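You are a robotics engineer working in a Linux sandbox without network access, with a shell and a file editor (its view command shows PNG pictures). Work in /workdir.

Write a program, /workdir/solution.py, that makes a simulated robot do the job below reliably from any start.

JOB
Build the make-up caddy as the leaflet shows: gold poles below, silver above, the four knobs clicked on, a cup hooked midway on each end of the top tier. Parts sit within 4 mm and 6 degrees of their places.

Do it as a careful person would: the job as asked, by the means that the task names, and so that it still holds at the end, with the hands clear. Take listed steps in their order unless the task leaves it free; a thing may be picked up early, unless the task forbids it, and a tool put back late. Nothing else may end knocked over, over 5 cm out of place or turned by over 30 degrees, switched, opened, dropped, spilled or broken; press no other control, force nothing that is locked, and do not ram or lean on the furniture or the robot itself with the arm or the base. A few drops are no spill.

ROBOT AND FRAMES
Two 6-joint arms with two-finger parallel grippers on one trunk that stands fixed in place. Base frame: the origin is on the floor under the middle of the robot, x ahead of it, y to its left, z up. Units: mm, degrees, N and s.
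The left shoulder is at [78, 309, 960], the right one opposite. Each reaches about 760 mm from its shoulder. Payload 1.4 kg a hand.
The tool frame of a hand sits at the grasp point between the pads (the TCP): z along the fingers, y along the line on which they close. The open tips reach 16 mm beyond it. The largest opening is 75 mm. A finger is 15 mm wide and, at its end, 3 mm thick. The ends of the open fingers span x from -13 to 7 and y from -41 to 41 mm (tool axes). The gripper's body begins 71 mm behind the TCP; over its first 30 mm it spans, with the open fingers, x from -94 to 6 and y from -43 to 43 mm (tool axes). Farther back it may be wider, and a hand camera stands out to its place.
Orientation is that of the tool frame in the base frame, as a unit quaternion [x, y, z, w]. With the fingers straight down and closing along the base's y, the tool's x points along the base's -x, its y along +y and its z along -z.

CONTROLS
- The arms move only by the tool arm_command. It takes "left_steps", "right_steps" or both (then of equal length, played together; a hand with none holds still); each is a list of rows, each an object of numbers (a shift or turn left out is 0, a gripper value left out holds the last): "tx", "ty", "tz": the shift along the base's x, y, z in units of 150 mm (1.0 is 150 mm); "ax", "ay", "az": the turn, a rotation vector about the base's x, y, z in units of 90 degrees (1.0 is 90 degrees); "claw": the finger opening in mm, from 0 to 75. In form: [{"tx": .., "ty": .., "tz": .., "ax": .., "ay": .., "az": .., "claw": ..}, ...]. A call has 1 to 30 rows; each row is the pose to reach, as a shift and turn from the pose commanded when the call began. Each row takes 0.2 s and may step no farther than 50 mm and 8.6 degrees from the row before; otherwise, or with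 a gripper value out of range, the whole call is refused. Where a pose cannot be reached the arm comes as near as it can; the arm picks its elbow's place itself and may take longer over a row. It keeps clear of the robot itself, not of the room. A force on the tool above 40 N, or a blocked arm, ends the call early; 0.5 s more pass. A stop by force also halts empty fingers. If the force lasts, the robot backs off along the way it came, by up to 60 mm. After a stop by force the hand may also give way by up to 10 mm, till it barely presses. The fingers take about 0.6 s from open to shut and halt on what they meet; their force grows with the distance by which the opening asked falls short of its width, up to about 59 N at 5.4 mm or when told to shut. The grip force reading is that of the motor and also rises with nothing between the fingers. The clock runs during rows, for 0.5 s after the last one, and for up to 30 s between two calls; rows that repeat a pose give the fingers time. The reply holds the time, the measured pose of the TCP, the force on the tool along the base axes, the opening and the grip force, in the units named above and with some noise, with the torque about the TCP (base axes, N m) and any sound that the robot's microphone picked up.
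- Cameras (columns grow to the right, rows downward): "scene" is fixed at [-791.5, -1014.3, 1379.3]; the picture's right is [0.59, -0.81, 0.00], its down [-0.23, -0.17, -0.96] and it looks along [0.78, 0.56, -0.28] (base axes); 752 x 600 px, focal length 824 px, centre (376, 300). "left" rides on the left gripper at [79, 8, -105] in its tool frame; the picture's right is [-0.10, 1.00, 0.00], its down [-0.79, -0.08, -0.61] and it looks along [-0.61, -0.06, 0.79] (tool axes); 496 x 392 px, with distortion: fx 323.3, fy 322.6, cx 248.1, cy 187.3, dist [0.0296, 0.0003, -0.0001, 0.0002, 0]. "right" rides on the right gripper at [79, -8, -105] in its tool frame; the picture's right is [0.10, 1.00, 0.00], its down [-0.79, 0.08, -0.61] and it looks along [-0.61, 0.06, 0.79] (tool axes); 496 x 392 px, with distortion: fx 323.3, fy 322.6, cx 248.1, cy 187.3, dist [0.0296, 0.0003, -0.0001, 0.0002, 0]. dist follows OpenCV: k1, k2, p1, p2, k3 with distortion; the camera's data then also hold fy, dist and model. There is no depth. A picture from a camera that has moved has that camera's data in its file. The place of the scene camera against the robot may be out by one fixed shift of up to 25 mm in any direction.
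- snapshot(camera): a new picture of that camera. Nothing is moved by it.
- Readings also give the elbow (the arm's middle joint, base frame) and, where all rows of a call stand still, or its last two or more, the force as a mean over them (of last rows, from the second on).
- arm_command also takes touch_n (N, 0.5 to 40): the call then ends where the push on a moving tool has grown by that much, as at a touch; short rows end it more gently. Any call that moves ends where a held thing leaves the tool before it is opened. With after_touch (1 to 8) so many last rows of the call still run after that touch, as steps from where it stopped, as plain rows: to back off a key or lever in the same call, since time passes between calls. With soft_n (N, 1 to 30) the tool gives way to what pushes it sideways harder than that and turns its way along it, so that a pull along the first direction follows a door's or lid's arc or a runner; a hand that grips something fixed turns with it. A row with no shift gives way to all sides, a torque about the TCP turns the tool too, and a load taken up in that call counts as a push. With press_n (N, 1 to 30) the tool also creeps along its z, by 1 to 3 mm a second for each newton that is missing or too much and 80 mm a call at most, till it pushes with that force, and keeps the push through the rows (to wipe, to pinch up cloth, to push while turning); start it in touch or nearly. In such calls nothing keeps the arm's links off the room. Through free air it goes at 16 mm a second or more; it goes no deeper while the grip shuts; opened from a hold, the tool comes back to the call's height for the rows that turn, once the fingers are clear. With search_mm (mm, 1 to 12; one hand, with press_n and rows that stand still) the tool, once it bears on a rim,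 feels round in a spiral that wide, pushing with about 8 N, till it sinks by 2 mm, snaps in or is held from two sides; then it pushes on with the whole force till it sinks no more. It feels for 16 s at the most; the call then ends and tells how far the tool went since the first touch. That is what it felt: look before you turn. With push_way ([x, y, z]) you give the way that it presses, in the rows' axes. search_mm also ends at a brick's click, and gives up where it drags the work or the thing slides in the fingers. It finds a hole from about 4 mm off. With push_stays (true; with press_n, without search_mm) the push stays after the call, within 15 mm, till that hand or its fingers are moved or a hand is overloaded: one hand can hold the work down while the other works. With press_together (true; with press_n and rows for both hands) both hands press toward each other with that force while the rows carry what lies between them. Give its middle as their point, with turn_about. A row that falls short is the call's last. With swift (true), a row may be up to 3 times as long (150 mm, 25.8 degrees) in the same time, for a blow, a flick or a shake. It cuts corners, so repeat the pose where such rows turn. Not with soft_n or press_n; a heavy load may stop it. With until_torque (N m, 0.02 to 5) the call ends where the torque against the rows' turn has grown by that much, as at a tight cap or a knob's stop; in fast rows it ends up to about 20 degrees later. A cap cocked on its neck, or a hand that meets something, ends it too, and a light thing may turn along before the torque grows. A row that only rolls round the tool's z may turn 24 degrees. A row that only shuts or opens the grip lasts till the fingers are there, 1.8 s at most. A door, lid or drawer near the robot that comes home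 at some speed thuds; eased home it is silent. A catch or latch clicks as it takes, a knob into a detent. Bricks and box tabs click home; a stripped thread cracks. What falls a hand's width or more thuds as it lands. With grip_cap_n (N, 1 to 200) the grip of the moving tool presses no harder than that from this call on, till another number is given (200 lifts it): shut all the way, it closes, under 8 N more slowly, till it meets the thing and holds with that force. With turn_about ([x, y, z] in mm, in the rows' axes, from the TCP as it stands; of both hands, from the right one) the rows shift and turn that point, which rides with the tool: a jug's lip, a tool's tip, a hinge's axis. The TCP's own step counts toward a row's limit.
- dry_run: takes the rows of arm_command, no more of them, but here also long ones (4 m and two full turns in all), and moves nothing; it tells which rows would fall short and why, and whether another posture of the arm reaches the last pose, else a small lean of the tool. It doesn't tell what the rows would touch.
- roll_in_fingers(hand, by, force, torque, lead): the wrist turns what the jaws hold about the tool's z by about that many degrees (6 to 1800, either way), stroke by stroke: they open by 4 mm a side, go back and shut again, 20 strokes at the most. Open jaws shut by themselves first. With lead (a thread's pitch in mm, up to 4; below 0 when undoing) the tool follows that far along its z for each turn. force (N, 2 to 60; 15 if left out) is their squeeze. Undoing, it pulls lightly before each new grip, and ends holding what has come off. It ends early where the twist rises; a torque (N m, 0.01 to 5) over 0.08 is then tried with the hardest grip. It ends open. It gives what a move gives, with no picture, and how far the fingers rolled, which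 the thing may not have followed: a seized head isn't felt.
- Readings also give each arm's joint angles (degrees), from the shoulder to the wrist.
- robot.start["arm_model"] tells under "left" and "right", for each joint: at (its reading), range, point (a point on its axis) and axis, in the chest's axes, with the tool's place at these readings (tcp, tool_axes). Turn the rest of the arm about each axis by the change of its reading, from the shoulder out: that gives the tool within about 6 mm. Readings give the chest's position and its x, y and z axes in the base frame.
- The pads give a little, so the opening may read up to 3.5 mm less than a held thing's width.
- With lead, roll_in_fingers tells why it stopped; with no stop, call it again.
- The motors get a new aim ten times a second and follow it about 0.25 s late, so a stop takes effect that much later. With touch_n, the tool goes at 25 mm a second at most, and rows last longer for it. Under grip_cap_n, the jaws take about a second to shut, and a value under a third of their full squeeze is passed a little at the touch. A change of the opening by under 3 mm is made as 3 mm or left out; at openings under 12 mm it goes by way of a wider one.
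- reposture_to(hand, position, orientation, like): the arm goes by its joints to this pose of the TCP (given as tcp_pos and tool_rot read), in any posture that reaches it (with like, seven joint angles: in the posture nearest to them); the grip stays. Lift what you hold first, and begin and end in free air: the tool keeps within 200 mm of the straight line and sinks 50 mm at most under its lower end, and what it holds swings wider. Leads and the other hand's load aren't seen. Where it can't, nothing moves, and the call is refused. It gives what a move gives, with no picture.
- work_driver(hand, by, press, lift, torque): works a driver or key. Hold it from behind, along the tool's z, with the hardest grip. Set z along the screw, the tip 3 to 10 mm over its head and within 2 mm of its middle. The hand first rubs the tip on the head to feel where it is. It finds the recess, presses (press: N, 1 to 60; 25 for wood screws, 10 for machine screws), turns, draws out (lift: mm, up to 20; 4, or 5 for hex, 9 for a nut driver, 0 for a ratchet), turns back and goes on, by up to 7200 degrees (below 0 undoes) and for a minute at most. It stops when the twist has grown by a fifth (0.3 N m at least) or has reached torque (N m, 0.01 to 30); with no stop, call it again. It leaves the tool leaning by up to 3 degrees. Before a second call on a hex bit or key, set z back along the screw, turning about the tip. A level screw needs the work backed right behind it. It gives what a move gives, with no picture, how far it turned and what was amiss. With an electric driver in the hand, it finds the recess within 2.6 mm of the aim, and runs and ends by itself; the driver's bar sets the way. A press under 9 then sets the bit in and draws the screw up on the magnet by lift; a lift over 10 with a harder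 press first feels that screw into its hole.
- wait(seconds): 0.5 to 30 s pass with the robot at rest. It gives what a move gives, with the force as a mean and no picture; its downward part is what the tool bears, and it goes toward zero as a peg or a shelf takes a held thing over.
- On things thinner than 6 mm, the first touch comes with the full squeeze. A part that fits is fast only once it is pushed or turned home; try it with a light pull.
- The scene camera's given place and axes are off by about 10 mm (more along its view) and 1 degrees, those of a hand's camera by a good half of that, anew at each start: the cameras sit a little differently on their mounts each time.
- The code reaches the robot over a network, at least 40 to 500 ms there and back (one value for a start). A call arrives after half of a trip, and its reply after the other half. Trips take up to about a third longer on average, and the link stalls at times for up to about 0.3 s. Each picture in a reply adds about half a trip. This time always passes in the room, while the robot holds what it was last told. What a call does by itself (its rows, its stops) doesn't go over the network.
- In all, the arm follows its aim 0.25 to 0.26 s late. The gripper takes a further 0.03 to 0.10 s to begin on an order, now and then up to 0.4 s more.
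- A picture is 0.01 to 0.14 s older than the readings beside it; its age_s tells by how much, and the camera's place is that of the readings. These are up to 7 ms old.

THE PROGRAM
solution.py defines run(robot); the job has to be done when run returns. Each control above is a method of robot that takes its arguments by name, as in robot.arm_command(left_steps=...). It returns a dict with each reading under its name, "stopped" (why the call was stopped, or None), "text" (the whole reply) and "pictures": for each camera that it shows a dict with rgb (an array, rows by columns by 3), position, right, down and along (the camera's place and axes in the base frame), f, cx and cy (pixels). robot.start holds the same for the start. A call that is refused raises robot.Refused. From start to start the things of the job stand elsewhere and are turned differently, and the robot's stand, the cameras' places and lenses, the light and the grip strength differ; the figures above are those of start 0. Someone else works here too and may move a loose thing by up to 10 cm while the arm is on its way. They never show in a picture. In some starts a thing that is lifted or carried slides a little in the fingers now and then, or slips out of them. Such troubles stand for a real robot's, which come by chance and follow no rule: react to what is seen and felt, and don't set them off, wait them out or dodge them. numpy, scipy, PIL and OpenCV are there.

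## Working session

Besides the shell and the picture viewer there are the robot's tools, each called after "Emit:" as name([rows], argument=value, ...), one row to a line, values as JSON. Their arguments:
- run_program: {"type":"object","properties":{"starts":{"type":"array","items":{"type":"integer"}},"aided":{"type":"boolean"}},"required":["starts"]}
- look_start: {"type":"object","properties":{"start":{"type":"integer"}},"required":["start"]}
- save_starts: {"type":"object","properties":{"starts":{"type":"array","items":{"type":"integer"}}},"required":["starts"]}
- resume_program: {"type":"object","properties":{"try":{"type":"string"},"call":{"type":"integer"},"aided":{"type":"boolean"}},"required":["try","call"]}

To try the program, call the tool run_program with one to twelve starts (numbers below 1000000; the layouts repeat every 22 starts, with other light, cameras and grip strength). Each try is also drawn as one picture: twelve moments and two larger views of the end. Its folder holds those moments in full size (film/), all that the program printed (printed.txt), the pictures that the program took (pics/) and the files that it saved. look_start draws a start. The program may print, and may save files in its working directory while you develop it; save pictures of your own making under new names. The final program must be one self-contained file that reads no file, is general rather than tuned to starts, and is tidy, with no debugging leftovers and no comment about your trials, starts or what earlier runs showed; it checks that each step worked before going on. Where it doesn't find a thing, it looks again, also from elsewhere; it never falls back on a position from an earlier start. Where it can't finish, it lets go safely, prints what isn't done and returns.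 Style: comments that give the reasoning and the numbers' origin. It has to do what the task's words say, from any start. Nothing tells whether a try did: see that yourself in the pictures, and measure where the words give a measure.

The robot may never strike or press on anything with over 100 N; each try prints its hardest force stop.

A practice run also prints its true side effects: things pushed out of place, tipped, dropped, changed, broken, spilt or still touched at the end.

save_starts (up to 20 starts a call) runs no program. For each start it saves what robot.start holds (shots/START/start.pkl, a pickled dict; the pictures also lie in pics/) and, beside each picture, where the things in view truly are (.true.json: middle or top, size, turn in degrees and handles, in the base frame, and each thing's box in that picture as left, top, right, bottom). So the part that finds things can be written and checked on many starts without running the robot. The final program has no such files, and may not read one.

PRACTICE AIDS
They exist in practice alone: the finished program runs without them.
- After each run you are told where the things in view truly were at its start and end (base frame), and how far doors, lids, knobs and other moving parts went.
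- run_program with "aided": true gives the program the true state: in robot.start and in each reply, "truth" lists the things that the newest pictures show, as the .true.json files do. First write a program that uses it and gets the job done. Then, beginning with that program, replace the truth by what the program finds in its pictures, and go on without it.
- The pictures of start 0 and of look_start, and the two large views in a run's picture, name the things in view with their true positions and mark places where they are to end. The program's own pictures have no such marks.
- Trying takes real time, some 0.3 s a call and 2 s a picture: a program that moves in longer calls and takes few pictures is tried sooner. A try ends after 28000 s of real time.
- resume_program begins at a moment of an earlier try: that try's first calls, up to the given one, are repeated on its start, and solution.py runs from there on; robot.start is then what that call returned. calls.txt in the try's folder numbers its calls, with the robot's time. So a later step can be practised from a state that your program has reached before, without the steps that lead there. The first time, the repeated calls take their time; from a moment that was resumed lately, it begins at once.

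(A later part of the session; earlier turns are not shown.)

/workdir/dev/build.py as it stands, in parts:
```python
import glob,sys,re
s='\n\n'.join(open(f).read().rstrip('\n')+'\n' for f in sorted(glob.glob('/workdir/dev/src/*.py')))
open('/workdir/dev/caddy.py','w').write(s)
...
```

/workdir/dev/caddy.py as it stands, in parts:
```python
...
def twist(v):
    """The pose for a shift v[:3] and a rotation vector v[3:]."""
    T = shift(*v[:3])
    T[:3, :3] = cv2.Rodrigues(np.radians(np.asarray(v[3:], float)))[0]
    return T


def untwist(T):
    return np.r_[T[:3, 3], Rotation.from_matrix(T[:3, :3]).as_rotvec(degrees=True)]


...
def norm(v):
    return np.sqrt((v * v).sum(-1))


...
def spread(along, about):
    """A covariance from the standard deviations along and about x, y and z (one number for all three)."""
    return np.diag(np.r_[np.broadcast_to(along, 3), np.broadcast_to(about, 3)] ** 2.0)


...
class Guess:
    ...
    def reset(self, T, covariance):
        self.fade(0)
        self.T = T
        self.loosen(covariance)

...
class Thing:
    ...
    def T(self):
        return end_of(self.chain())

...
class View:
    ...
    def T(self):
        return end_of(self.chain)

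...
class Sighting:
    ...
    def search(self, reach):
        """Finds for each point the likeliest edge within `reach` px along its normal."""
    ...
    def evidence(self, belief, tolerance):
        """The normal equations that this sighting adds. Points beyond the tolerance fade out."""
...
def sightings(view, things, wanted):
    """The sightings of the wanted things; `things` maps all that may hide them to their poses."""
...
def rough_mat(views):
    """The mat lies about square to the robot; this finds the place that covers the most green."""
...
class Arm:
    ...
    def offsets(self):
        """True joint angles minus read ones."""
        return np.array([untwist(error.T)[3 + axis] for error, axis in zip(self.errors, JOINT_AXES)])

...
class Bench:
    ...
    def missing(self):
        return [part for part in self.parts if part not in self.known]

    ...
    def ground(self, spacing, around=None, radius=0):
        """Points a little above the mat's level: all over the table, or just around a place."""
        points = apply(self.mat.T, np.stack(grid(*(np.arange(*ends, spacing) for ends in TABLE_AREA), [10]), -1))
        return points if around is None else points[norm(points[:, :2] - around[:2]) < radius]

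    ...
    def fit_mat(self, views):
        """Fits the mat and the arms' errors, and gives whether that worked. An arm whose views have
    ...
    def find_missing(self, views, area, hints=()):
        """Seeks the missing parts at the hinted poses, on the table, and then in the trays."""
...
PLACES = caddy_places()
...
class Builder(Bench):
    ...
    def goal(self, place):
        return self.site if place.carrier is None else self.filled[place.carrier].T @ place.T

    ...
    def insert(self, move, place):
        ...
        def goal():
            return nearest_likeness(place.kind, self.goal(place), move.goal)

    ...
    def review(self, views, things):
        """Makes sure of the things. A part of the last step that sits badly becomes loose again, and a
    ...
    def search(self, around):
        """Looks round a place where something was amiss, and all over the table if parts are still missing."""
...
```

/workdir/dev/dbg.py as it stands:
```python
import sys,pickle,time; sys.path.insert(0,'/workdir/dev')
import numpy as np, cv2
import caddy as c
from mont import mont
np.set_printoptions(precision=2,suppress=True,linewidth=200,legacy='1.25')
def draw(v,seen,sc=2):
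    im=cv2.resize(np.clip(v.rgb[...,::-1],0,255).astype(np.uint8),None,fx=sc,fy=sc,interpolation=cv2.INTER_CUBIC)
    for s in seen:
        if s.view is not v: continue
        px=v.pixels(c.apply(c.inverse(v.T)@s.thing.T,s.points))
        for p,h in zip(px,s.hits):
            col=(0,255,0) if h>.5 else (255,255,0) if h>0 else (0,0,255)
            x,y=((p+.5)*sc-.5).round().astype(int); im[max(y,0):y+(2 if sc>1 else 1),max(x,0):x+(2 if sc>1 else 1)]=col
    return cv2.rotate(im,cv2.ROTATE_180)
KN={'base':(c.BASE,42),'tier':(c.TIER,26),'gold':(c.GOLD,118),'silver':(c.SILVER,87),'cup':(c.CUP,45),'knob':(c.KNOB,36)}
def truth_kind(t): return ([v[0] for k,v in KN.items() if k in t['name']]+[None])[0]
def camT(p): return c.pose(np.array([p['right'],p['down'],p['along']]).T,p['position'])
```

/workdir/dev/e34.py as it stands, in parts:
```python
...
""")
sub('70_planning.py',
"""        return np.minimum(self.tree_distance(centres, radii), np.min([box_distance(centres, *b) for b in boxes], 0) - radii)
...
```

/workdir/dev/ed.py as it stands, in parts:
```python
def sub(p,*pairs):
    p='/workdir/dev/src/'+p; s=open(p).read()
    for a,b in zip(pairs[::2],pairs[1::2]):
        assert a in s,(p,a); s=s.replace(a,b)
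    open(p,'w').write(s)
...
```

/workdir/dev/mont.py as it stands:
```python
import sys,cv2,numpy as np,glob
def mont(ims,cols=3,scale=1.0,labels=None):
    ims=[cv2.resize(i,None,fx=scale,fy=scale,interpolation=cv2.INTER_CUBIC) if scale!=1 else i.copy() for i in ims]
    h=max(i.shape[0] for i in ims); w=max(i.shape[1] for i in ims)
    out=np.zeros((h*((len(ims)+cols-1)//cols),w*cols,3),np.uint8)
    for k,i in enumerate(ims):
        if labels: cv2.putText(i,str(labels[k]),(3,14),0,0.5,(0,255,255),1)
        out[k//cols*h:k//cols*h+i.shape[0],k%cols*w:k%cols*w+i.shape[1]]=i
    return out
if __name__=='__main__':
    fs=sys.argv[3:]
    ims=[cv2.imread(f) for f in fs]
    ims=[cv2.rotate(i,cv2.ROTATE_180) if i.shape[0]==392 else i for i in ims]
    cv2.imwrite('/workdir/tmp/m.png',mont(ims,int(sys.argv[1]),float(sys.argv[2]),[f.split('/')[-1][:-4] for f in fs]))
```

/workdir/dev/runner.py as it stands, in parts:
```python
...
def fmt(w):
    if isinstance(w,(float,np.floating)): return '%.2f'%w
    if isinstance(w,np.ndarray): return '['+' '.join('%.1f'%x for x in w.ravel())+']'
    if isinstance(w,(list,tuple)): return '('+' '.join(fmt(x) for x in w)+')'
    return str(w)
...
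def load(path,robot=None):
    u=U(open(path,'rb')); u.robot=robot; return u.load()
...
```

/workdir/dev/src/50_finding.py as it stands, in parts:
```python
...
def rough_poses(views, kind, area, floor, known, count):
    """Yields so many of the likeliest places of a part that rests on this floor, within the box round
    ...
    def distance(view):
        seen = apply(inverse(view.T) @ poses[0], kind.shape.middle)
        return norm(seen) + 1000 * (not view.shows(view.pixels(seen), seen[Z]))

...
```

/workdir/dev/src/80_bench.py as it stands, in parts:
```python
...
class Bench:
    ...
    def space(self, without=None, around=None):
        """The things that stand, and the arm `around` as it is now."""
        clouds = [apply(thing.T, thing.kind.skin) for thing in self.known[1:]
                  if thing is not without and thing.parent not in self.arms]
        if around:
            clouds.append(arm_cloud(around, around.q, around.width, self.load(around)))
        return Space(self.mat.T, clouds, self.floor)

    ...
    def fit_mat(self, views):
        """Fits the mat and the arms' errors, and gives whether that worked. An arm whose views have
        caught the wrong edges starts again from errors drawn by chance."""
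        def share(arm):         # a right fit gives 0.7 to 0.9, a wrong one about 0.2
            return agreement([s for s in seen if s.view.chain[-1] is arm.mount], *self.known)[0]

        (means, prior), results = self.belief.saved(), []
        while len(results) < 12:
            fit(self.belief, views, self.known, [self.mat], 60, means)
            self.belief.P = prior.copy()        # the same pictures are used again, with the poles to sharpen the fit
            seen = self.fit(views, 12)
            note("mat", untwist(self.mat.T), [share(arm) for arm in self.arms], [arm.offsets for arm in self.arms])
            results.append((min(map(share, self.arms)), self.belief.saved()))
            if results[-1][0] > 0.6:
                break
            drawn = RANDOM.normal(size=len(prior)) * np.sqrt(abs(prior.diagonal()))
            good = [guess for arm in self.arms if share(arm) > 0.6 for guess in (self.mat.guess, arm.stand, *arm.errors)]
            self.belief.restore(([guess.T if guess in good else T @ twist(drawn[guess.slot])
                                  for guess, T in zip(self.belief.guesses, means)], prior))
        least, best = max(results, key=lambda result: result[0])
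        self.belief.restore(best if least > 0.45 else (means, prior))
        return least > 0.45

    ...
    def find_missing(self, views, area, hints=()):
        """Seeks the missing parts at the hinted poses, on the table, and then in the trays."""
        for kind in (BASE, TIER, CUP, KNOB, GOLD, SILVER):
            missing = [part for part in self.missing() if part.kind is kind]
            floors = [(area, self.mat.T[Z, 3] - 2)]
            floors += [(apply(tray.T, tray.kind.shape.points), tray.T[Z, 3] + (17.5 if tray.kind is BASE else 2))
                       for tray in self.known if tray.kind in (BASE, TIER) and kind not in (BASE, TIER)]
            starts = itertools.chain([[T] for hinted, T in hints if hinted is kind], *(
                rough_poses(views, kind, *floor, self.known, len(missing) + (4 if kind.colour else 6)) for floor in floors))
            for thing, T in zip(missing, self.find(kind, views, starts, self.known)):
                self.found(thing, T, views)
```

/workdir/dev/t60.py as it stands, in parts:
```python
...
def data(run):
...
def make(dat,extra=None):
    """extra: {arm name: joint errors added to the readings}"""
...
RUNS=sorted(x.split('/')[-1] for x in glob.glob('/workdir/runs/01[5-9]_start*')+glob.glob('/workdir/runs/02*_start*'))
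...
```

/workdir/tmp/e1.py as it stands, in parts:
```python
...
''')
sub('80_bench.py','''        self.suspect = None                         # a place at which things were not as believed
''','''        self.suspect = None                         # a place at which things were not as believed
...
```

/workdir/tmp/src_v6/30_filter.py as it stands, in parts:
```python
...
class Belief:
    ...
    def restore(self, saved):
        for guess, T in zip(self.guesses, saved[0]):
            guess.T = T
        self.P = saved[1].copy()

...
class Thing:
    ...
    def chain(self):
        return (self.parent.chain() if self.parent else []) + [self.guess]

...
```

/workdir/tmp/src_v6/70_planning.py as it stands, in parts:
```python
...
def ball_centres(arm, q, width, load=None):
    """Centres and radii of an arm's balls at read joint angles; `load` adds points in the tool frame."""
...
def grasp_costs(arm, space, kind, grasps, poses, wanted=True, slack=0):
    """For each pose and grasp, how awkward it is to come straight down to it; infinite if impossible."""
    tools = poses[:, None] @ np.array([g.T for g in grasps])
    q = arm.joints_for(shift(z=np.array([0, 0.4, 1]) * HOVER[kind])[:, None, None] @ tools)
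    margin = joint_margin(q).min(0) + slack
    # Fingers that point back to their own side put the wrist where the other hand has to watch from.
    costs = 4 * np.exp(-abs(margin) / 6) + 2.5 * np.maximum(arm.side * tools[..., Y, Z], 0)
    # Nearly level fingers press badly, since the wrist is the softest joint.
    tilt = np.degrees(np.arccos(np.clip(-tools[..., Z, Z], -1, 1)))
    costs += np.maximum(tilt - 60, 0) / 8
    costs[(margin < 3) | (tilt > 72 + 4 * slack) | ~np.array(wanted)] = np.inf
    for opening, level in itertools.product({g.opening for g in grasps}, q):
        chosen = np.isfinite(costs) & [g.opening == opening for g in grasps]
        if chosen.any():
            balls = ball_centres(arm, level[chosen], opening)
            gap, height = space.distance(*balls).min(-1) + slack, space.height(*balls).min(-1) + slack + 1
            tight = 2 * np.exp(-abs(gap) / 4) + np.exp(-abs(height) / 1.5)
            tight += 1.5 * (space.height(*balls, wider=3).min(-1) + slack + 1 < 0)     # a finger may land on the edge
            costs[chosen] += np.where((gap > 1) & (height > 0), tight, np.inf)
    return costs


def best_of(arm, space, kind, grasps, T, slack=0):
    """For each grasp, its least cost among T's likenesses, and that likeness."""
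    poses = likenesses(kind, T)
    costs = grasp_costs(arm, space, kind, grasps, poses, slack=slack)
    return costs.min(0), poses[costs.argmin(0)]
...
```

```bash
cd /workdir; cat > tmp/e2.py <<'E'
import sys; sys.path.insert(0,'/workdir/dev')
from ed import *
sub('70_planning.py','''            costs[chosen] += np.where((gap > 1) & (height > 0), tight, np.inf)
    return costs
''','''            costs[chosen] += np.where((gap > 1) & (height > 0), tight, np.inf)
    for width in {round(g.width) for g in grasps}:      # shut fingers that bear on a rim keep a part from going home
        chosen = np.isfinite(costs) & [round(g.width) == width for g in grasps]
        if chosen.any():
            gap = space.distance(*ball_centres(arm, q[0][chosen], width)).min(-1)
            costs[chosen] += np.where(gap > 0.3, np.exp(-abs(gap)), np.inf)
    return costs
''')
sub('80_bench.py','''            good = [guess for arm in self.arms if share(arm) > 0.6 for guess in (self.mat.guess, arm.stand, *arm.errors)]
            self.belief.restore(([guess.T if guess in good else T @ twist(drawn[guess.slot])
''','''            good = [g for arm in self.arms if share(arm) > 0.6 for g in (self.mat.guess, arm.stand, *arm.errors)]
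            self.belief.restore(([guess.T if guess in good else T @ twist(drawn[guess.slot])
''')
sub('80_bench.py','''            starts = itertools.chain([[T] for hinted, T in hints if hinted is kind], *(
                rough_poses(views, kind, *floor, self.known, len(missing) + (4 if kind.colour else 6)) for floor in floors))
''','''            count = len(missing) + (4 if kind.colour else 6)
            starts = itertools.chain([[T] for hinted, T in hints if hinted is kind],
                                     *(rough_poses(views, kind, *floor, self.known, count) for floor in floors))
''')
E
cat dev/ed.py; python3 tmp/e2.py && python3 dev/build.py; cat dev/src/30_filter.py dev/src/40_vision.py dev/src/50_finding.py
```

```text
def sub(p,*pairs):
    p='/workdir/dev/src/'+p; s=open(p).read()
    for a,b in zip(pairs[::2],pairs[1::2]):
        assert a in s,(p,a); s=s.replace(a,b)
    open(p,'w').write(s)
def between(p,a,b,new):
    p='/workdir/dev/src/'+p; s=open(p).read(); i=s.index(a); j=s.index(b,i+1) if b else len(s)
    open(p,'w').write(s[:i]+new+s[j:])
# -------------------------------------------------------------------------- the Kalman filter

def spread(along, about):
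    """A covariance from the standard deviations along and about x, y and z (one number for all three)."""
    return np.diag(np.r_[np.broadcast_to(along, 3), np.broadcast_to(about, 3)] ** 2.0)


class Belief:
    """The joint covariance of all uncertain poses, each with six numbers in its own frame."""

    def __init__(self):
        self.guesses, self.P = [], np.zeros((0, 0))

    def saved(self):
        return [guess.T for guess in self.guesses], self.P.copy()

    def restore(self, saved):
        for guess, T in zip(self.guesses, saved[0]):
            guess.T = T
        self.P = saved[1].copy()

    def forget_from(self, count):
        del self.guesses[count:]
        self.P = self.P[:6 * count, :6 * count].copy()

    def follow(self, chain):
        """The pose at the end of a chain of poses and guesses, and how the state twists it."""
        T, J = np.eye(4), np.zeros((6, len(self.P)))
        for link in chain:
            if isinstance(link, Guess):
                T = T @ link.T
                J[:, link.slot] = adjoint(T)
            else:
                T = T @ link
        return T, J


class Guess:
    """An uncertain pose."""

    def __init__(self, belief, T, covariance):
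        self.belief, self.slot = belief, slice(len(belief.P), len(belief.P) + 6)
        belief.guesses.append(self)
        belief.P = np.pad(belief.P, (0, 6))
        self.reset(T, covariance)

    def reset(self, T, covariance):
        self.fade(0)
        self.T = T
        self.loosen(covariance)

    def fade(self, share):
        self.belief.P[self.slot] *= share
        self.belief.P[:, self.slot] *= share

    def loosen(self, covariance):
        self.belief.P[self.slot, self.slot] += covariance


def end_of(chain):
    T = np.eye(4)
    for link in chain:
        T = T @ (link.T if isinstance(link, Guess) else link)
    return T


class Thing:
    """A part, posed in the frame of what carries it: the mat, a hand or another part."""

    def __init__(self, belief, kind, parent, T, covariance):
        self.kind, self.parent, self.guess = kind, parent, Guess(belief, T, covariance)
        self.seated = False         # whether it is home in its parent, so that they move as one

    def chain(self):
        return (self.parent.chain() if self.parent else []) + [self.guess]

    @property
    def T(self):
        return end_of(self.chain())

    @property
    def middle(self):
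        return apply(self.T, self.kind.shape.middle)

    def doubt(self, along, about, frame=None):
        """A covariance along and about a frame's axes; by default the base's axes through the middle."""
        to_own = adjoint(inverse(self.T) @ (shift(*self.middle) if frame is None else frame))
        return to_own @ spread(along, about) @ to_own.T

    def loosen(self, *doubt):
        self.guess.loosen(self.doubt(*doubt))

    def put(self, parent, T, *doubt):
        """Starts anew at T, carried by this parent."""
        self.parent = parent
        self.guess.reset(inverse(parent.T) @ T, spread(0, 0))
        self.loosen(*doubt)

    def root(self):
        """What moves when this thing is pushed. A cup slides along the wall that it hangs on."""
        return self.parent.root() if self.seated and self.kind is not CUP else self

    def rides_on(self, other):
        return self is other or self.parent is other or (
            isinstance(self.parent, Thing) and self.parent.rides_on(other))
# ------------------------------------------------------------------------------------- pictures

class View:
    """A hand camera's picture, with the chain that poses the camera and what the arms hide in it."""

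    def __init__(self, picture, balance, chain, blocks):
        self.chain = chain
        self.height, self.width = picture["rgb"].shape[:2]
        self.f, self.c = np.array([picture["f"], picture["fy"]]), np.array([picture["cx"], picture["cy"]])
        self.k1 = picture["dist"][0]
        self.rgb = picture["rgb"] * balance
        self.soft, self.chroma = cv2.GaussianBlur(self.rgb, (0, 0), 0.8), chroma(self.rgb)
        self.free_depth = np.full((self.height, self.width), 1e4, np.float32)
        to_camera = inverse(self.T)
        for corners in (apply(to_camera, block) for block in blocks):
            if norm(corners.mean(0)) > 35:          # not this camera's own housing
                self.cover(corners)
        # Their own edges must not be taken for a part's, so the arms hide 3 px more all round.
        self.free_depth = cv2.erode(self.free_depth, np.ones((7, 7), np.uint8))

    @property
    def T(self):
        return end_of(self.chain)

    def cover(self, corners):
        a, b = np.array(list(itertools.combinations(corners, 2))).transpose(1, 0, 2)
        cloud = np.concatenate([a + t * (b - a) for t in np.linspace(0, 1, 9)])
        cloud = cloud[cloud[:, Z] > 8]
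        if len(cloud) > 2:
            mask = np.zeros(self.free_depth.shape, np.uint8)
            cv2.fillConvexPoly(mask, cv2.convexHull(self.pixels(cloud).round().astype(np.int32)), 1)
            self.free_depth[mask > 0] = np.minimum(self.free_depth[mask > 0], cloud[:, Z].min())

    def pixels(self, seen):
        """Where points in the camera's frame show. Of the distortion only k1 amounts to anything."""
        xy = seen[..., :2] / np.maximum(seen[..., 2:], 1)
        return self.c + self.f * xy * (1 + self.k1 * np.minimum((xy * xy).sum(-1, keepdims=True), 1.5))

    def rays(self, pixels):
        xy = (pixels - self.c) / self.f
        return np.c_[xy / (1 + self.k1 * (xy * xy).sum(-1, keepdims=True)), np.ones(len(xy))]

    def shows(self, pixels, depth):
        column, row = np.moveaxis(pixels.round().astype(int), -1, 0)
        inside = (column > 3) & (row > 3) & (column < self.width - 4) & (row < self.height - 4) & (depth > 20)
        return inside & (depth < self.free_depth[row * inside, column * inside])


def sample(image, pixels):
    pixels = pixels.astype(np.float32)
    return cv2.remap(image, pixels[..., 0], pixels[..., 1], cv2.INTER_LINEAR, borderMode=cv2.BORDER_REPLICATE)


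def chroma(rgb):
    """Red and blue against green, as logarithms: shade does not change them."""
    soft = cv2.GaussianBlur(rgb, (0, 0), 1.0) + 8
    return np.log(soft[..., 0] / soft[..., 1]), np.log(soft[..., 2] / soft[..., 1])


def white_balance(pictures):
    """Gains that take out a camera's colour cast: the bright, nearly grey pixels are table and wall."""
    rgb = np.concatenate([picture["rgb"] for picture in pictures]).astype(np.float32)
    (red, blue), light = chroma(rgb), rgb.mean(2)
    grey = (light > np.percentile(light, 60)) & (light < 250) & (abs(red) < 0.25) & (abs(blue) < 0.3)
    return np.exp(np.float32([-np.median(red[grey]), 0, -np.median(blue[grey]) - 0.05]))


# -------------------------------------------------------------- matching outlines to pictures

CLEAR = 0.08        # a step of this share of the light is a sure edge
CHANCE = 0.35       # the share of a misplaced outline that still meets some edge


def front_triangles(shape, seen_pose):
    faces = shape.faces[shape.facing(inverse(seen_pose)[:3, 3])]
    return apply(seen_pose, shape.points)[np.r_[faces[:, [0, 1, 2]], faces[:, [0, 2, 3]]]]


def behind(triangles, points):
    """Which points lie over 1 mm behind one of the triangles; all in the camera's frame."""
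    a, b, c = triangles.transpose(1, 0, 2)
    rays, inside = points.astype(np.float32), True
    for p, q in ((a, b), (b, c), (c, a)):
        inside = inside & (rays @ cross(p, q).T.astype(np.float32) < 0)
    i, j = np.nonzero(inside)
    normal = cross(b[j] - a[j], c[j] - a[j])
    share = (normal * a[j]).sum(1) / (normal * points[i]).sum(1)
    hidden = np.zeros(len(points), bool)
    hidden[i[(1 - share) * norm(points[i]) > 1]] = True
    return hidden


class Sighting:
    """The edge points that one thing should show in one view, and the edges found near them."""

    def __init__(self, view, thing, seen_pose, own_triangles, other_triangles):
        self.view, self.thing, shape = view, thing, thing.kind.shape
        front = shape.facing(inverse(seen_pose)[:3, 3])
        start, end, face, other_face, shows_as = shape.edges.T
        rim = front[face] != front[other_face]
        corners = apply(seen_pose, shape.points)
        used = np.flatnonzero(rim | ((shows_as > 0) & front[face]))
        # One point every 3 px or so; the long outlines need fewer.
        a, b = corners[start[used]], corners[end[used]]
        depth = np.maximum((a[:, Z] + b[:, Z]) / 2, shape.radius)
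        length = np.minimum(norm(view.pixels(a) - view.pixels(b)), norm(a - b) * view.f[0] / depth)
        marks = np.arange(1.5, length.sum(), np.clip(shape.radius / 25, 3, 6))
        k = np.searchsorted(np.cumsum(length), marks)
        points = a[k] + ((np.cumsum(length)[k] - marks) / length[k])[:, None] * (b - a)[k]
        pixels, edge = view.pixels(points), used[k]
        along = unit(view.pixels(points + 0.5 * unit(b - a)[k]) - pixels)
        across = np.c_[-along[:, 1], along[:, 0]]
        outward = across * np.where(front[face[edge]], 1, -1)[:, None]
        keep = view.shows(pixels, points[:, Z])
        keep[keep] = ~behind(np.concatenate([own_triangles, *other_triangles]), points[keep])
        outline = keep & rim[edge]
        outline[outline] = ~behind(own_triangles, 3000 * view.rays((pixels + 2 * outward)[outline]))
        keep &= outline | (shows_as[edge] > 0)
        self.points = apply(inverse(seen_pose), points[keep])
        self.pixels, self.depth = pixels[keep], points[keep, Z]
        self.normals = np.where(outline[:, None], outward, across)[keep]
        self.shows_as = np.where(outline, OUTLINE, shows_as[edge])[keep]

    def strength(self, rise, level, shows_as):
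        """How much the rises in colour along the normals look like the expected edges, as a share of the light."""
        brighter = rise.mean(2)
        strength = np.sqrt(brighter ** 2 + 2 * ((rise - brighter[..., None]) ** 2).sum(2))
        strength[shows_as == BORE] = brighter[shows_as == BORE]
        outline, colour = shows_as == OUTLINE, self.thing.kind.colour
        tints = ((rgb[outline] @ colour) / (rgb[outline].mean(2) + 3) for rgb in (level - rise / 2, level + rise / 2))
        if colour is GOLDEN:        # metal is nearly black at its rim, so its tint counts rather than its light
            inside, outside = tints
            strength[outline] *= np.clip((inside - outside) / 0.4, 0.2, 1)
        elif colour:
            strength[outline] = -rise[outline] @ colour
        if colour is GREEN:         # the table's edge runs along the mat's, but there is no green inside it
            inside, _ = tints
            strength[outline] *= np.clip(inside / 0.3, 0.1, 1)
        return strength / (level.mean(2) + 25)

    def votes(self, motions):
        """For each motion of the thing, how many more of its points then lie near edges than by chance."""
        every = len(self.points) // 40 + 1
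        seen = apply(inverse(self.view.T) @ motions @ self.thing.T, self.points[::every]).swapaxes(0, 1)
        pixels, normals = self.view.pixels(seen), self.normals[::every, None]
        before, after = (sample(self.view.soft, pixels + k * normals) for k in (-1.5, 1.5))
        clear = np.clip(self.strength(after - before, (after + before) / 2, self.shows_as[::every]) / CLEAR, 0, 1)
        return every * ((clear - CHANCE) * self.view.shows(pixels, seen[..., Z])).sum(0)

    def search(self, reach):
        """Finds for each point the likeliest edge within `reach` px along its normal."""
        half = int(max(2, reach / 2.5))                 # the filter's half width, in half pixels
        offsets = np.arange(-2 * math.ceil(reach) - half - 2, 2 * math.ceil(reach) + half + 3) / 2
        line = self.pixels[:, None] + offsets[:, None] * self.normals[:, None]
        along = (self.normals[:, ::-1] * [-1.2, 1.2])[:, None]
        profile = sum(sample(self.view.rgb, line + k * along) for k in (-1, 0, 1)) / 3
        sums = np.cumsum(np.pad(profile, ((0, 0), (1, 0), (0, 0))), 1)
        before = sums[:, half:-half - 1] - sums[:, :-2 * half - 1]
        after = sums[:, 2 * half + 1:] - sums[:, half + 1:-half]
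        offsets, line = offsets[half:-half], line[:, half:-half]
        strength = self.strength((after - before) / half, profile[:, half:-half], self.shows_as)
        left, middle, right = strength[:, :-2], strength[:, 1:-1], strength[:, 2:]
        peak = (middle >= left) & (middle > right) & (middle > 0.018)       # above the grain
        peak &= self.view.shows(line[:, 1:-1], self.depth[:, None])
        merit = peak * np.minimum(middle, 0.15) * np.exp(-0.5 * (offsets[1:-1] / (0.6 * reach)) ** 2)
        best = np.arange(len(merit)), merit.argmax(1)
        curve = np.minimum(left[best] - 2 * middle[best] + right[best], -1e-9)
        offset = offsets[1:-1][best[1]] + np.clip(0.25 * (left[best] - right[best]) / curve, -0.5, 0.5)
        self.found = self.pixels + offset[:, None] * self.normals
        self.weights = peak[best] * np.minimum(middle[best] / CLEAR, 1)
        self.reach = reach

    def geometry(self, belief):
        """The points in the camera's frame, their pixels' slopes by a twist of the thing, and its slope."""
        (camera, J_camera), (T, J_thing) = belief.follow(self.view.chain), belief.follow(self.thing.chain())
        seen_pose = inverse(camera) @ T
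        seen = apply(seen_pose, self.points)
        scaled = self.normals * self.view.f / seen[:, Z:]
        slope = np.c_[scaled, -(scaled * seen[:, :Z]).sum(1) / seen[:, Z]] @ seen_pose[:3, :3]
        slope = np.c_[slope, np.radians(cross(self.points, slope))]
        return seen, slope, adjoint(inverse(T)) @ (J_thing - J_camera)

    def doubt(self, belief):
        """By how many pixels the points may be off (one standard deviation)."""
        _, slope, J = self.geometry(belief)
        return np.sqrt(np.percentile(((slope @ (J @ belief.P @ J.T)) * slope).sum(1), 80) + 1e-9)

    def evidence(self, belief, tolerance):
        """The normal equations that this sighting adds. Points beyond the tolerance fade out."""
        seen, slope, J = self.geometry(belief)
        miss = ((self.view.pixels(seen) - self.found) * self.normals).sum(1)
        self.hits = (abs(miss) < 1.0) * np.minimum(2 * self.weights, 1)
        weights = self.weights / (1 + (miss / tolerance) ** 2) ** 2 / tolerance ** 2
        # Neighbouring points share their errors, so no sighting counts as more than 40 of them.
        weights *= min(1, 40 / (self.weights.sum() + 1e-9))
        # Blur makes outlines swell or shrink by some 0.25 px; that is solved for and dropped.
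        slope = np.c_[slope, self.shows_as == OUTLINE]
        H, g = slope.T @ (slope * weights[:, None]), slope.T @ (weights * miss)
        swell = H[:6, 6] / (H[6, 6] + 0.25 ** -2)
        return J.T @ (H[:6, :6] - np.outer(swell, H[6, :6])) @ J, J.T @ (g[:6] - swell * g[6])


def sightings(view, things, wanted):
    """The sightings of the wanted things; `things` maps all that may hide them to their poses."""
    order, seen_poses = list(things), inverse(view.T) @ np.array(list(things.values()))
    middles = np.array([apply(T, thing.kind.shape.middle) for thing, T in zip(order, seen_poses)])
    sizes = np.arcsin(np.minimum(1, [thing.kind.shape.radius for thing in order] / norm(middles)))
    triangles = functools.cache(lambda k: front_triangles(order[k].kind.shape, seen_poses[k]))
    found = []
    for k in np.flatnonzero(np.arccos(unit(middles)[:, Z]) - sizes < 0.8):      # half the picture's diagonal
        if order[k] in wanted:
            near = np.flatnonzero(np.arccos(unit(middles) @ unit(middles[k])) < sizes + sizes[k])
            others = [triangles(j) for j in near if j != k and order[j].kind is not MAT]
            found.append(Sighting(view, order[k], seen_poses[k], triangles(k), others))
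    return [s for s in found if len(s.points) >= 6]


def fit(belief, views, things, wanted, widest=30, means=None):
    """An iterated Kalman update by the outlines of the wanted things. The search for edges begins as
    wide as the doubt asks and narrows to 2 px. It starts from the guesses as they stand, even if the
    prior has other `means`. Gives the last sightings."""
    means, size = means or belief.saved()[0], len(belief.P)
    change = np.concatenate([untwist(inverse(T) @ guess.T) for guess, T in zip(belief.guesses, means)])
    limit, doubts = widest / 0.7, {}
    while True:
        poses = {thing: thing.T for thing in things}
        seen = [s for view in views for s in sightings(view, poses, wanted)]
        for s in seen:
            if (s.view, s.thing) not in doubts:
                doubts[s.view, s.thing] = 2 + 2.5 * s.doubt(belief)
        if not seen:
            return seen
        last = limit == 2
        limit = max(2, min(limit * 0.7, max(doubts.values())))
        for s in seen:
            s.search(min(limit, doubts[s.view, s.thing]))
        for narrowing in (1.0, 0.6, 0.4):
            H, g = map(sum, zip(*(s.evidence(belief, max(0.8, narrowing * s.reach)) for s in seen)))
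            gain = np.eye(size) + belief.P @ H
            change = np.linalg.solve(gain, belief.P @ (H @ change - g))
            for guess, T in zip(belief.guesses, means):
                guess.T = T @ twist(change[guess.slot])
        if last:
            P = np.linalg.solve(gain, belief.P)
            belief.P = (P + P.T) / 2
            return seen


def agreement(seen, *things):
    """The share of the things' edge points that lie on edges, and how many points there are."""
    hits = np.concatenate([[]] + [s.hits for s in seen if s.thing in things])
    return hits.sum() / max(len(hits), 1), len(hits)
# ------------------------------------------------------------------------------- finding parts

CELL = 2.0          # the overhead maps' mm per cell
CUBE_TURNS = np.array([pose(R, (0, 0, 0)) for R in Rotation.create_group("O").as_matrix()])


def colour_mask(view, colour):
    """Where the picture has a kind's colour. The limits lie midway between the kit's colours."""
    red, blue = view.chroma
    if colour is PINK:
        return (red > 0.2) & (blue > -0.07)
    if colour is GOLDEN:
        return (red > -0.15) & (blue < -0.5)
    return (red < -0.12) & (blue < -0.09)


def silhouette(view, thing):
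    mask = np.zeros((view.height, view.width), np.uint8)
    seen = apply(inverse(view.T) @ thing.T, thing.kind.shape.points)
    if (seen[:, Z] > 20).sum() > 2:
        cv2.fillConvexPoly(mask, cv2.convexHull(view.pixels(seen[seen[:, Z] > 20]).round().astype(np.int32)), 1)
    return mask


def grown(mask, pixels):
    return cv2.dilate(mask, cv2.getStructuringElement(cv2.MORPH_ELLIPSE, (2 * pixels + 1,) * 2))


def overhead(views, kind, cells, known):
    """What the views show at these cells of a level plane, as a mean over the views. What really lies
    in the plane adds up; the rest smears out. For a coloured kind it is the share of views that show
    the colour. For the others it is the edges, as complex numbers that turn twice as fast as they do."""
    total, count = 0, 0
    for view in views:
        seen = apply(inverse(view.T), cells)
        pixels = view.pixels(seen)
        valid = view.shows(pixels, seen[..., Z])
        alike = [silhouette(view, thing) for thing in known if thing.kind.colour is kind.colour]
        if alike:
            valid &= sample(grown(np.max(alike, 0), 3), pixels) == 0
        if kind.colour:
            value = sample(colour_mask(view, kind.colour).astype(np.float32), pixels)
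        else:
            down, across = np.gradient(np.log(sample(view.rgb.mean(2), pixels) + 20))
            slope = down + 1j * across
            value = slope ** 2 / (abs(slope) ** 2 + 0.03 ** 2)
        total, count = total + value * valid, count + valid
    return total / (count + 0.5)


def template(kind, T):
    """What `overhead` gives for a part at pose T above the origin."""
    half = int((kind.shape.radius + 14) / CELL)
    inside = np.zeros((2 * half + 1,) * 2, np.uint8)
    cells = apply(T, kind.shape.points)[:, [Y, X]] / CELL + half
    cv2.fillConvexPoly(inside, cv2.convexHull((cells * 16).astype(np.int32)), 1, shift=4)
    if kind.colour:
        ring = cv2.dilate(inside, np.ones((11, 11))) - cv2.dilate(inside, np.ones((3, 3)))
        return inside / inside.sum() - ring / ring.sum()
    down, across = np.gradient(cv2.GaussianBlur(inside.astype(float), (0, 0), 1.2))
    edges = (down + 1j * across) ** 2
    return edges / abs(edges).sum()


def resting_poses(kind):
    """The ways a part can rest on a level top, with its middle above the origin."""
    turns = [np.eye(4)]
    if kind in (GOLD, SILVER):
        turns.append(turn(Y, 90))
    if kind is KNOB:        # on its ball and the end of its stem
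        turns.insert(0, turn(Y, 90 - math.degrees(math.asin((BALL_RADIUS - STEM_RADIUS) / BALL_HEIGHT))))
    if kind is CUP:
        turns += [turn(Y, -90), turn(X, 90), turn(X, -90), turn(Y, math.degrees(math.atan2(LIP_END, HOOK_X - CUP_X)))]
    poses = []
    for T in turns:
        x, y, _ = apply(T, kind.shape.middle)
        poses.append(shift(-x, -y, 0 if kind is BASE else -apply(T, kind.shape.points)[:, Z].min()) @ T)
    return poses


def correlate(image, kernel):
    parts = (np.real, np.imag) if np.iscomplexobj(image) else (np.real,)
    return sum(cv2.filter2D(part(image).astype(np.float32), -1, part(kernel).astype(np.float32),
                            borderType=cv2.BORDER_CONSTANT) for part in parts)


def rough_poses(views, kind, area, floor, known, count):
    """Yields so many of the likeliest places of a part that rests on this floor, within the box round
    the area's points. Each comes as a list of poses to try."""
    xs, ys = (np.arange(area[:, axis].min(), area[:, axis].max(), CELL) for axis in (X, Y))
    rests, yaws = resting_poses(kind), np.arange(0, 180, 4 if kind in (BASE, TIER) else 10)
    scores, best_yaws, maps = [], [], {}
    for rest in rests:
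        heights = apply(rest, kind.shape.points)[:, Z]
        level = 8 * round((heights.max() if kind is TIER else (heights.min() + heights.max()) / 2) / 8)
        if level not in maps:
            cells = np.stack(np.meshgrid(xs, ys, [floor + level], indexing="ij"), -1)[:, :, 0]
            maps[level] = overhead(views, kind, cells, known) ** (3 if kind.colour else 1)
        by_yaw = np.array([correlate(maps[level], template(kind, turn(Z, yaw) @ rest)) for yaw in yaws])
        scores.append(by_yaw.max(0))
        best_yaws.append(yaws[by_yaw.argmax(0)])
    # The maps tell little of which way round a small part lies; the outlines decide that.
    spins = range(0, 360, {CUP: 45, KNOB: 90, GOLD: 180, SILVER: 180}.get(kind, 360))
    best, gap = np.max(scores, 0), int(0.8 * kind.shape.radius / CELL)
    for _ in range(count):
        i, j = np.unravel_index(best.argmax(), best.shape)
        if best[i, j] < 0.05:
            return
        yield [shift(xs[i], ys[j], floor) @ turn(Z, yaw[i, j] + spin) @ rest
               for rest, score, yaw in zip(rests, scores, best_yaws) if score[i, j] > 0.6 * best[i, j]
               for spin in spins]
        best[max(i - gap, 0):i + gap + 1, max(j - gap, 0):j + gap + 1] = 0


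def colour_agreement(views, thing, others, credit=0):
    """How well a thing's silhouette and the patch of its colour overlap, other things apart. Where
    those leave little to judge by, it tends to the credit."""
    others = [other for other in others if other.kind in (BASE, CUP, KNOB, GOLD, SILVER)
              and norm(other.middle - thing.middle) < 130 + other.kind.shape.radius]
    shared = total = 0
    for view in views:
        inside = silhouette(view, thing)
        counted = (grown(inside, 6) > 0) & (view.free_depth > norm(thing.middle - view.T[:3, 3]))
        if not counted.any():
            continue
        for other in others:
            counted &= grown(silhouette(view, other), 2) == 0
        if credit:
            unjudged = 0.3 * inside[~counted].sum()
            shared, total = shared + credit * unjudged, total + unjudged
        coloured, inside = colour_mask(view, thing.kind.colour or GREEN)[counted], inside[counted] > 0
        if thing.kind.colour:
            shared, total = shared + (coloured & inside).sum(), total + (coloured | inside).sum()
        else:
            shared, total = shared + (~coloured & inside).sum(), total + inside.sum()
    return shared / max(total, 1) if thing.kind is not SILVER else 1      # silver mirrors the mat


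def match(views, kind, T, known, covariance):
    """Fits a part from pose T on, with the cameras held nearly fixed. Gives (merit from 0 to 1, pose)."""
    belief, middle, views = Belief(), shift(*kind.shape.middle), [copy.copy(view) for view in views]
    for view in views:
        view.chain = [view.T, Guess(belief, np.eye(4), spread(0.6, 0.1))]
    pivot = Thing(belief, kind, None, shift(*(T @ middle)[:3, 3]), covariance)
    thing = Thing(belief, kind, pivot, inverse(pivot.T) @ T, spread(0, 0))
    share, count = agreement(fit(belief, views, known + [thing], [thing]), thing)
    for other in known:         # two things cannot be in one place, though a small one can lie in a tray
        sizes = kind.shape.radius, other.kind.shape.radius
        apart = min(0.6 * min(sizes), 70 if kind in (BASE, TIER) else 20)
        if sizes[1] < 1.5 * sizes[0] and norm(thing.middle - other.middle) < apart:
            return 0, thing.T
    return share * count / (count + 10) * colour_agreement(views, thing, known), thing.T


def best_match(views, kind, poses, known, covariance):
    """Tries all the poses on the four nearest views that show the place, and the best two on eight.
    A cup is nearly a cube, so its best pose is also tried in all the ways that a cube can be turned."""
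    def distance(view):
        seen = apply(inverse(view.T) @ poses[0], kind.shape.middle)
        return norm(seen) + 1000 * (not view.shows(view.pixels(seen), seen[Z]))

    def ranked(starts, count, earlier=()):
        results = [*earlier, *(match(views[:count], kind, T, known, covariance) for T in starts)]
        return sorted(results, key=lambda result: -result[0])

    views, middle = sorted(views, key=distance), shift(*kind.shape.middle)
    results = ranked(poses, 4)
    if kind is CUP and results[0][0] > 0.25:
        results = ranked(results[0][1] @ middle @ CUBE_TURNS @ inverse(middle), 4, results)
    return ranked([T for _, T in results[:2]], 8)[0]


def rough_mat(views):
    """The mat lies about square to the robot; this finds the place that covers the most green."""
    xs, ys = np.arange(100, 1000, 10.0), np.arange(-800, 800, 10.0)
    cells = np.stack(np.meshgrid(xs, ys, [MAT_TOP], indexing="ij"), -1)[:, :, 0]
    green = np.minimum(overhead(views, MAT, cells, []), 0.6).astype(np.float32)
    covered = cv2.boxFilter(green, -1, (int(MAT_Y / 5) + 1, int(MAT_X / 5) + 1), borderType=cv2.BORDER_CONSTANT)
    i, j = np.unravel_index(covered.argmax(), covered.shape)
    return shift(xs[i], ys[j], MAT_TOP) if covered.max() > 0.15 else None
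```

```bash
cd /workdir; cat > dev/t64.py <<'E'
from t60 import *
rng=np.random.default_rng(int(sys.argv[1])); sc=float(sys.argv[2])
for run in RUNS:
    dat=data(run)
    if not dat: continue
    extra={n:rng.normal(size=6)*sc*np.array([.4,.4,.5,3,1.5,2]) for n in('left','right')}
    if len(sys.argv)>3 and run not in sys.argv[3:]: continue
    b,views=make(dat,extra); rec=[]
    c.note=lambda *w: rec.append(w)
    t=time.process_time()
    b.mat.guess.reset(c.rough_mat(views[:4]),c.spread((25,25,1),(0.05,0.05,3)))
    ok=b.fit_mat(views)
    print(run,ok,fmt([w[2] for w in rec]),fmt(c.untwist(b.mat.T)[[0,1,5]]),fmt([a.offsets[3:]+extra[a.name][3:] for a in b.arms]),'%.0f s'%(time.process_time()-t),flush=True)
E
(python3 dev/t64.py 1 0 > tmp/t64_0.txt 2>&1 &); timeout 560 python3 dev/t64.py 1 1 > tmp/t64_1.txt 2>&1; paste -d'\n' tmp/t64_0.txt tmp/t64_1.txt
```

```text
016_start15 True ((0.77 0.72)) [517.6 -89.2 0.8] ([2.7 2.1 -0.5] [-2.1 2.1 2.4]) 4 s
016_start15 True ((0.77 0.72)) [517.0 -89.4 0.8] ([2.5 2.1 -0.5] [-2.2 2.1 2.4]) 4 s
016_start23 True ((0.85 0.81)) [456.8 -82.2 -2.2] ([-1.8 0.0 -1.1] [0.2 -1.6 0.6]) 4 s
016_start23 True ((0.85 0.81)) [455.4 -83.9 -2.5] ([-1.7 0.0 -1.1] [0.2 -1.5 0.6]) 4 s
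016_start25 True ((0.75 0.83)) [508.9 59.2 3.1] ([0.0 -0.1 -0.2] [-1.9 0.7 -2.7]) 4 s
016_start25 True ((0.16 0.82) (0.75 0.83)) [502.9 58.4 3.1] ([0.1 -0.0 -0.1] [-1.8 0.7 -2.8]) 8 s
016_start26 True ((0.84 0.79)) [539.3 -59.5 2.4] ([3.3 0.2 0.8] [1.2 0.1 1.3]) 4 s
016_start26 True ((0.84 0.79)) [537.7 -60.7 2.3] ([3.3 0.2 0.8] [1.2 0.1 1.3]) 4 s
016_start29 True ((0.75 0.79)) [389.2 -142.0 1.0] ([5.1 -0.6 2.5] [2.0 -1.5 -0.7]) 4 s
016_start29 True ((0.75 0.79)) [389.1 -140.4 1.3] ([4.9 -0.6 2.5] [1.8 -1.5 -0.7]) 4 s
016_start32 True ((0.78 0.81)) [473.5 -113.0 -2.2] ([0.4 -0.1 -1.7] [0.9 -0.8 2.9]) 4 s
016_start32 True ((0.78 0.81)) [473.4 -112.5 -2.1] ([0.6 -0.1 -1.7] [1.3 -0.8 2.9]) 4 s
016_start34 True ((0.87 0.79)) [496.3 10.5 1.0] ([-1.1 -0.1 -0.0] [3.7 1.0 2.5]) 5 s
016_start34 True ((0.87 0.79)) [492.3 8.9 0.8] ([-1.1 -0.1 -0.0] [3.5 0.9 2.5]) 5 s
016_start5 True ((0.75 0.69)) [537.6 18.2 -1.2] ([0.9 0.3 2.2] [-2.7 -0.1 0.3]) 5 s
016_start5 True ((0.75 0.69)) [537.7 21.2 -0.8] ([1.0 0.4 2.2] [-2.7 -0.0 0.3]) 5 s
017_start38 True ((0.84 0.81)) [453.7 -106.2 -2.0] ([-1.9 0.4 0.1] [3.2 0.3 1.9]) 4 s
017_start38 True ((0.85 0.81)) [452.7 -106.5 -2.0] ([-1.7 0.4 0.1] [3.0 0.3 1.8]) 5 s
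017_start48 True ((0.77 0.77)) [539.6 -58.2 2.6] ([3.3 0.3 0.9] [1.3 0.0 1.4]) 4 s
017_start48 True ((0.77 0.77)) [537.7 -55.3 2.9] ([3.5 0.3 0.9] [1.5 0.0 1.5]) 4 s
018_start22 True ((0.82 0.85)) [530.3 -38.9 -1.4] ([0.6 -0.1 -2.7] [3.5 -0.1 3.8]) 4 s
018_start22 True ((0.82 0.86)) [531.0 -38.0 -1.3] ([1.2 -0.0 -2.8] [3.8 -0.1 3.9]) 5 s
018_start24 True ((0.77 0.75)) [420.7 -5.5 -0.9] ([-3.9 -0.5 4.8] [-1.9 -0.3 -0.6]) 4 s
018_start24 True ((0.77 0.74)) [420.4 -6.0 -1.0] ([-3.8 -0.6 4.7] [-1.6 -0.3 -0.6]) 4 s
018_start28 True ((0.86 0.71)) [457.1 -41.8 -1.5] ([-2.4 -2.1 -0.8] [-0.4 -1.3 1.1]) 4 s
018_start28 True ((0.86 0.71)) [455.9 -40.1 -1.2] ([-2.3 -2.1 -0.9] [-0.2 -1.3 1.2]) 5 s
018_start30 True ((0.84 0.79)) [593.8 -27.1 0.9] ([-2.3 2.4 3.5] [0.8 -0.9 -2.1]) 5 s
018_start30 True ((0.84 0.79)) [594.5 -30.1 0.6] ([-1.9 2.4 3.5] [0.7 -0.9 -2.1]) 4 s
018_start31 True ((0.78 0.73)) [390.1 -120.5 1.9] ([1.6 -2.0 -0.8] [1.3 -0.5 -1.5]) 4 s
018_start31 True ((0.78 0.73)) [391.6 -123.0 1.5] ([1.6 -2.0 -0.8] [1.4 -0.4 -1.4]) 4 s
018_start33 True ((0.82 0.82)) [580.3 -119.4 -1.3] ([-0.2 -0.2 -3.7] [1.2 -0.9 -2.0]) 4 s
018_start33 True ((0.82 0.82)) [572.4 -120.2 -1.4] ([0.1 -0.2 -3.8] [1.5 -0.9 -2.0]) 4 s
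018_start37 True ((0.81 0.79)) [516.8 -88.1 0.9] ([2.6 2.2 -0.2] [-2.3 2.0 2.3]) 4 s
018_start37 True ((0.20 0.79) (0.20 0.79) (0.20 0.79) (0.81 0.79)) [511.5 -85.5 1.2] ([2.6 2.2 -0.2] [-2.6 2.0 2.3]) 16 s
018_start39 True ((0.79 0.81)) [601.7 -48.8 -2.1] ([-3.8 0.3 -1.3] [-2.0 -1.5 -0.8]) 4 s
018_start39 True ((0.79 0.81)) [599.1 -49.3 -2.2] ([-3.5 0.3 -1.3] [-1.9 -1.5 -0.8]) 4 s
018_start41 True ((0.71 0.74)) [498.2 -86.0 -0.6] ([-0.8 -1.7 1.0] [0.9 -2.9 -2.3]) 4 s
018_start41 True ((0.71 0.74)) [498.8 -87.2 -0.8] ([-0.8 -1.7 1.0] [1.1 -2.9 -2.3]) 5 s
018_start60 True ((0.85 0.78)) [452.2 -107.1 -2.0] ([-1.8 0.2 -0.0] [3.2 0.2 1.6]) 4 s
018_start60 True ((0.84 0.78)) [448.3 -108.2 -2.2] ([-1.8 0.2 -0.0] [3.5 0.1 1.5]) 7 s
```

```bash
cd /workdir; (python3 dev/fake.py 0 3 7 9 > tmp/fake_a.txt 2>&1 &) ; cat > dev/t65.py <<'E'
from runner import *
c.note=lambda *w:print(*map(fmt,w))
d,n=sys.argv[1],int(sys.argv[2])
b,views,things=load('/workdir/runs/%s/lk/%04d.pkl'%(d,n))
b.tour=lambda *a,**k:[]
print([(t.kind.name,fmt(t.middle)) for t in b.missing()],fmt(b.suspect) if b.suspect is not None else None,len(views))
around=b.suspect
m=b.review(views,things)
hints=[]
for thing in b.missing():
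    goals=[b.goal(p) for p in c.PLACES.values() if p.kind is thing.kind and p.carrier in b.filled and p.name not in b.filled]
    poses=[T for T in goals if c.norm((T[:3,3]-thing.middle)[:2])<60]+[thing.T]
    hints+=[(thing.kind,T) for T in poses+([b.picked_at[thing]] if thing in b.picked_at else [])]
miss=b.missing()
b.find_missing(views,b.ground(20,around,170),hints)
print([(t.kind.name,t in b.known,fmt(t.middle)) for t in miss])
E
python3 dev/t65.py 018_start28 672; grep -n "TROUBLE" runs/018_start28/log.txt runs/018_start24/log.txt | head -30
```

```text
[('silver pole', '[402.0 -174.2 944.8]')] [401.8 -174.3 944.9] 6
      merit gold pole 0.83 120 0.35
      merit gold pole 0.80 217 0.35
      merit silver pole 0.88 152 1
      merit base 0.73 280 0.53
      merit tier 0.94 291 0.79
      merit cup 0.91 465 0.89
      merit knob 0.79 189 0.78
  review gold pole 0.57 [-0.4 1.5 -0.4 1.1 0.5 -0.0]
  review gold pole 0.56 [-0.4 0.4 -0.9 0.7 0.0 -0.0]
  review silver pole 0.86 [-0.2 0.3 -0.8 0.6 0.1 0.0]
  review base 0.72 [0.8 0.3 0.0 -0.3 0.1 0.0]
  review tier 0.92 [-0.3 -0.2 0.2 0.1 -0.2 0.0]
  review cup 0.90 None
  review knob 0.77 None
find cup 0.80 [413.0 -305.6 754.5]
find silver pole 0.35 [405.9 -173.9 899.2]
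  closer 0.35 [405.9 -173.9 899.2]
find silver pole 0.35 [329.5 -333.5 756.3]
  closer 0.40 [327.9 -331.1 758.5]
find silver pole 0.63 [390.0 -92.2 765.4]
find silver pole 0.73 [385.6 -10.3 754.8]
[('silver pole', True, '[384.2 -53.6 756.2]'), ('cup', True, '[413.2 -301.9 776.8]')]
runs/018_start28/log.txt:33:75 103 TROUBLE base the knob is not where it was
runs/018_start28/log.txt:79:123 169 TROUBLE base the knob is not where it was
runs/018_start28/log.txt:102:157 210 TROUBLE base the knob has moved
runs/018_start28/log.txt:369:455 518 TROUBLE silver pole 1 the knob is not where it was
runs/018_start28/log.txt:514:650 776 TROUBLE silver pole 3 the silver pole slipped out of the left hand
runs/018_start28/log.txt:581:722 865 TROUBLE silver pole 4 no grasp brings the silver pole to its place
runs/018_start28/log.txt:586:723 865 TROUBLE silver pole 4 no grasp brings the silver pole to its place
runs/018_start28/log.txt:591:724 865 TROUBLE silver pole 4 no grasp brings the silver pole to its place
runs/018_start28/log.txt:596:725 865 TROUBLE silver pole 4 no grasp brings the silver pole to its place
runs/018_start28/log.txt:601:726 865 TROUBLE silver pole 4 no grasp brings the silver pole to its place
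runs/018_start28/log.txt:606:727 865 TROUBLE silver pole 4 no grasp brings the silver pole to its place
runs/018_start28/log.txt:611:728 865 TROUBLE silver pole 4 no grasp brings the silver pole to its place
runs/018_start28/log.txt:616:729 865 TROUBLE silver pole 4 no grasp brings the silver pole to its place
runs/018_start24/log.txt:506:648 828 TROUBLE upper tier the tier slipped out of the right hand
runs/018_start24/log.txt:525:678 869 TROUBLE upper tier the tier is not where it was
runs/018_start24/log.txt:574:716 939 TROUBLE upper tier the grip missed the tier
runs/018_start24/log.txt:623:754 1015 TROUBLE upper tier the grip missed the tier
runs/018_start24/log.txt:667:800 1102 TROUBLE upper tier the grip missed the tier
runs/018_start24/log.txt:710:841 1177 TROUBLE upper tier the grip missed the tier
runs/018_start24/log.txt:753:879 1240 TROUBLE upper tier the grip missed the tier
runs/018_start24/log.txt:790:909 1297 TROUBLE upper tier the tier has moved
```

```bash
cd /workdir; cat >> dev/t65.py <<'E'
for v in views: pass
poses={t:t.T for t in b.known}
seen=[s for v in views for s in c.sightings(v,poses,miss)]
for s in seen: s.search(2); s.evidence(b.belief,.8)
cv2.imwrite('/workdir/tmp/m.png',mont([draw(v,seen,1) for v in views],3))
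E
python3 dev/t65.py 018_start28 672 | tail -1; cat dev/dbg.py | head -40; tail -2 runs/018_start28/truth.log
```

```text
[('silver pole', True, '[384.2 -53.6 756.2]'), ('cup', True, '[413.2 -301.9 776.8]')]
import sys,pickle,time; sys.path.insert(0,'/workdir/dev')
import numpy as np, cv2
import caddy as c
from mont import mont
np.set_printoptions(precision=2,suppress=True,linewidth=200,legacy='1.25')
def draw(v,seen,sc=2):
    im=cv2.resize(np.clip(v.rgb[...,::-1],0,255).astype(np.uint8),None,fx=sc,fy=sc,interpolation=cv2.INTER_CUBIC)
    for s in seen:
        if s.view is not v: continue
        px=v.pixels(c.apply(c.inverse(v.T)@s.thing.T,s.points))
        for p,h in zip(px,s.hits):
            col=(0,255,0) if h>.5 else (255,255,0) if h>0 else (0,0,255)
            x,y=((p+.5)*sc-.5).round().astype(int); im[max(y,0):y+(2 if sc>1 else 1),max(x,0):x+(2 if sc>1 else 1)]=col
    return cv2.rotate(im,cv2.ROTATE_180)
KN={'base':(c.BASE,42),'tier':(c.TIER,26),'gold':(c.GOLD,118),'silver':(c.SILVER,87),'cup':(c.CUP,45),'knob':(c.KNOB,36)}
def truth_kind(t): return ([v[0] for k,v in KN.items() if k in t['name']]+[None])[0]
def camT(p): return c.pose(np.array([p['right'],p['down'],p['along']]).T,p['position'])
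729 silver pole 4 | base [428 5 775] y-91 t0 | tier [624 229 766] y-157 t4 | tier [428 5 877] y-91 t0 | gold [477 92 833] y-46 t0 | silver [382 94 920] y-91 t0 | gold [381 94 833] y-17 t0 | silver [380 -238 797] y-79 t0 | gold [378 -82 833] y-75 t0 | silver [474 -84 919] y-136 t0 | gold [474 -84 833] y-105 t0 | silver [477 92 920] y-61 t0 | cup [408 195 776] y-63 t0 | cup [411 -296 776] y-1 t0 | knob [463 273 764] y123 t83 | knob [386 -377 764] y59 t83 | knob [573 -218 763] y-83 t82
730 silver pole 4 | base [428 5 775] y-91 t0 | tier [624 229 766] y-157 t4 | tier [428 5 877] y-91 t0 | gold [477 92 833] y-46 t0 | silver [382 94 920] y-91 t0 | gold [381 94 833] y-17 t0 | silver [380 -238 797] y-79 t0 | gold [378 -82 833] y-75 t0 | silver [474 -84 919] y-136 t0 | gold [474 -84 833] y-105 t0 | silver [477 92 920] y-61 t0 | cup [408 195 776] y-63 t0 | cup [411 -296 776] y-1 t0 | knob [463 273 764] y123 t83 | knob [386 -377 764] y59 t83 | knob [573 -218 763] y-83 t82
```

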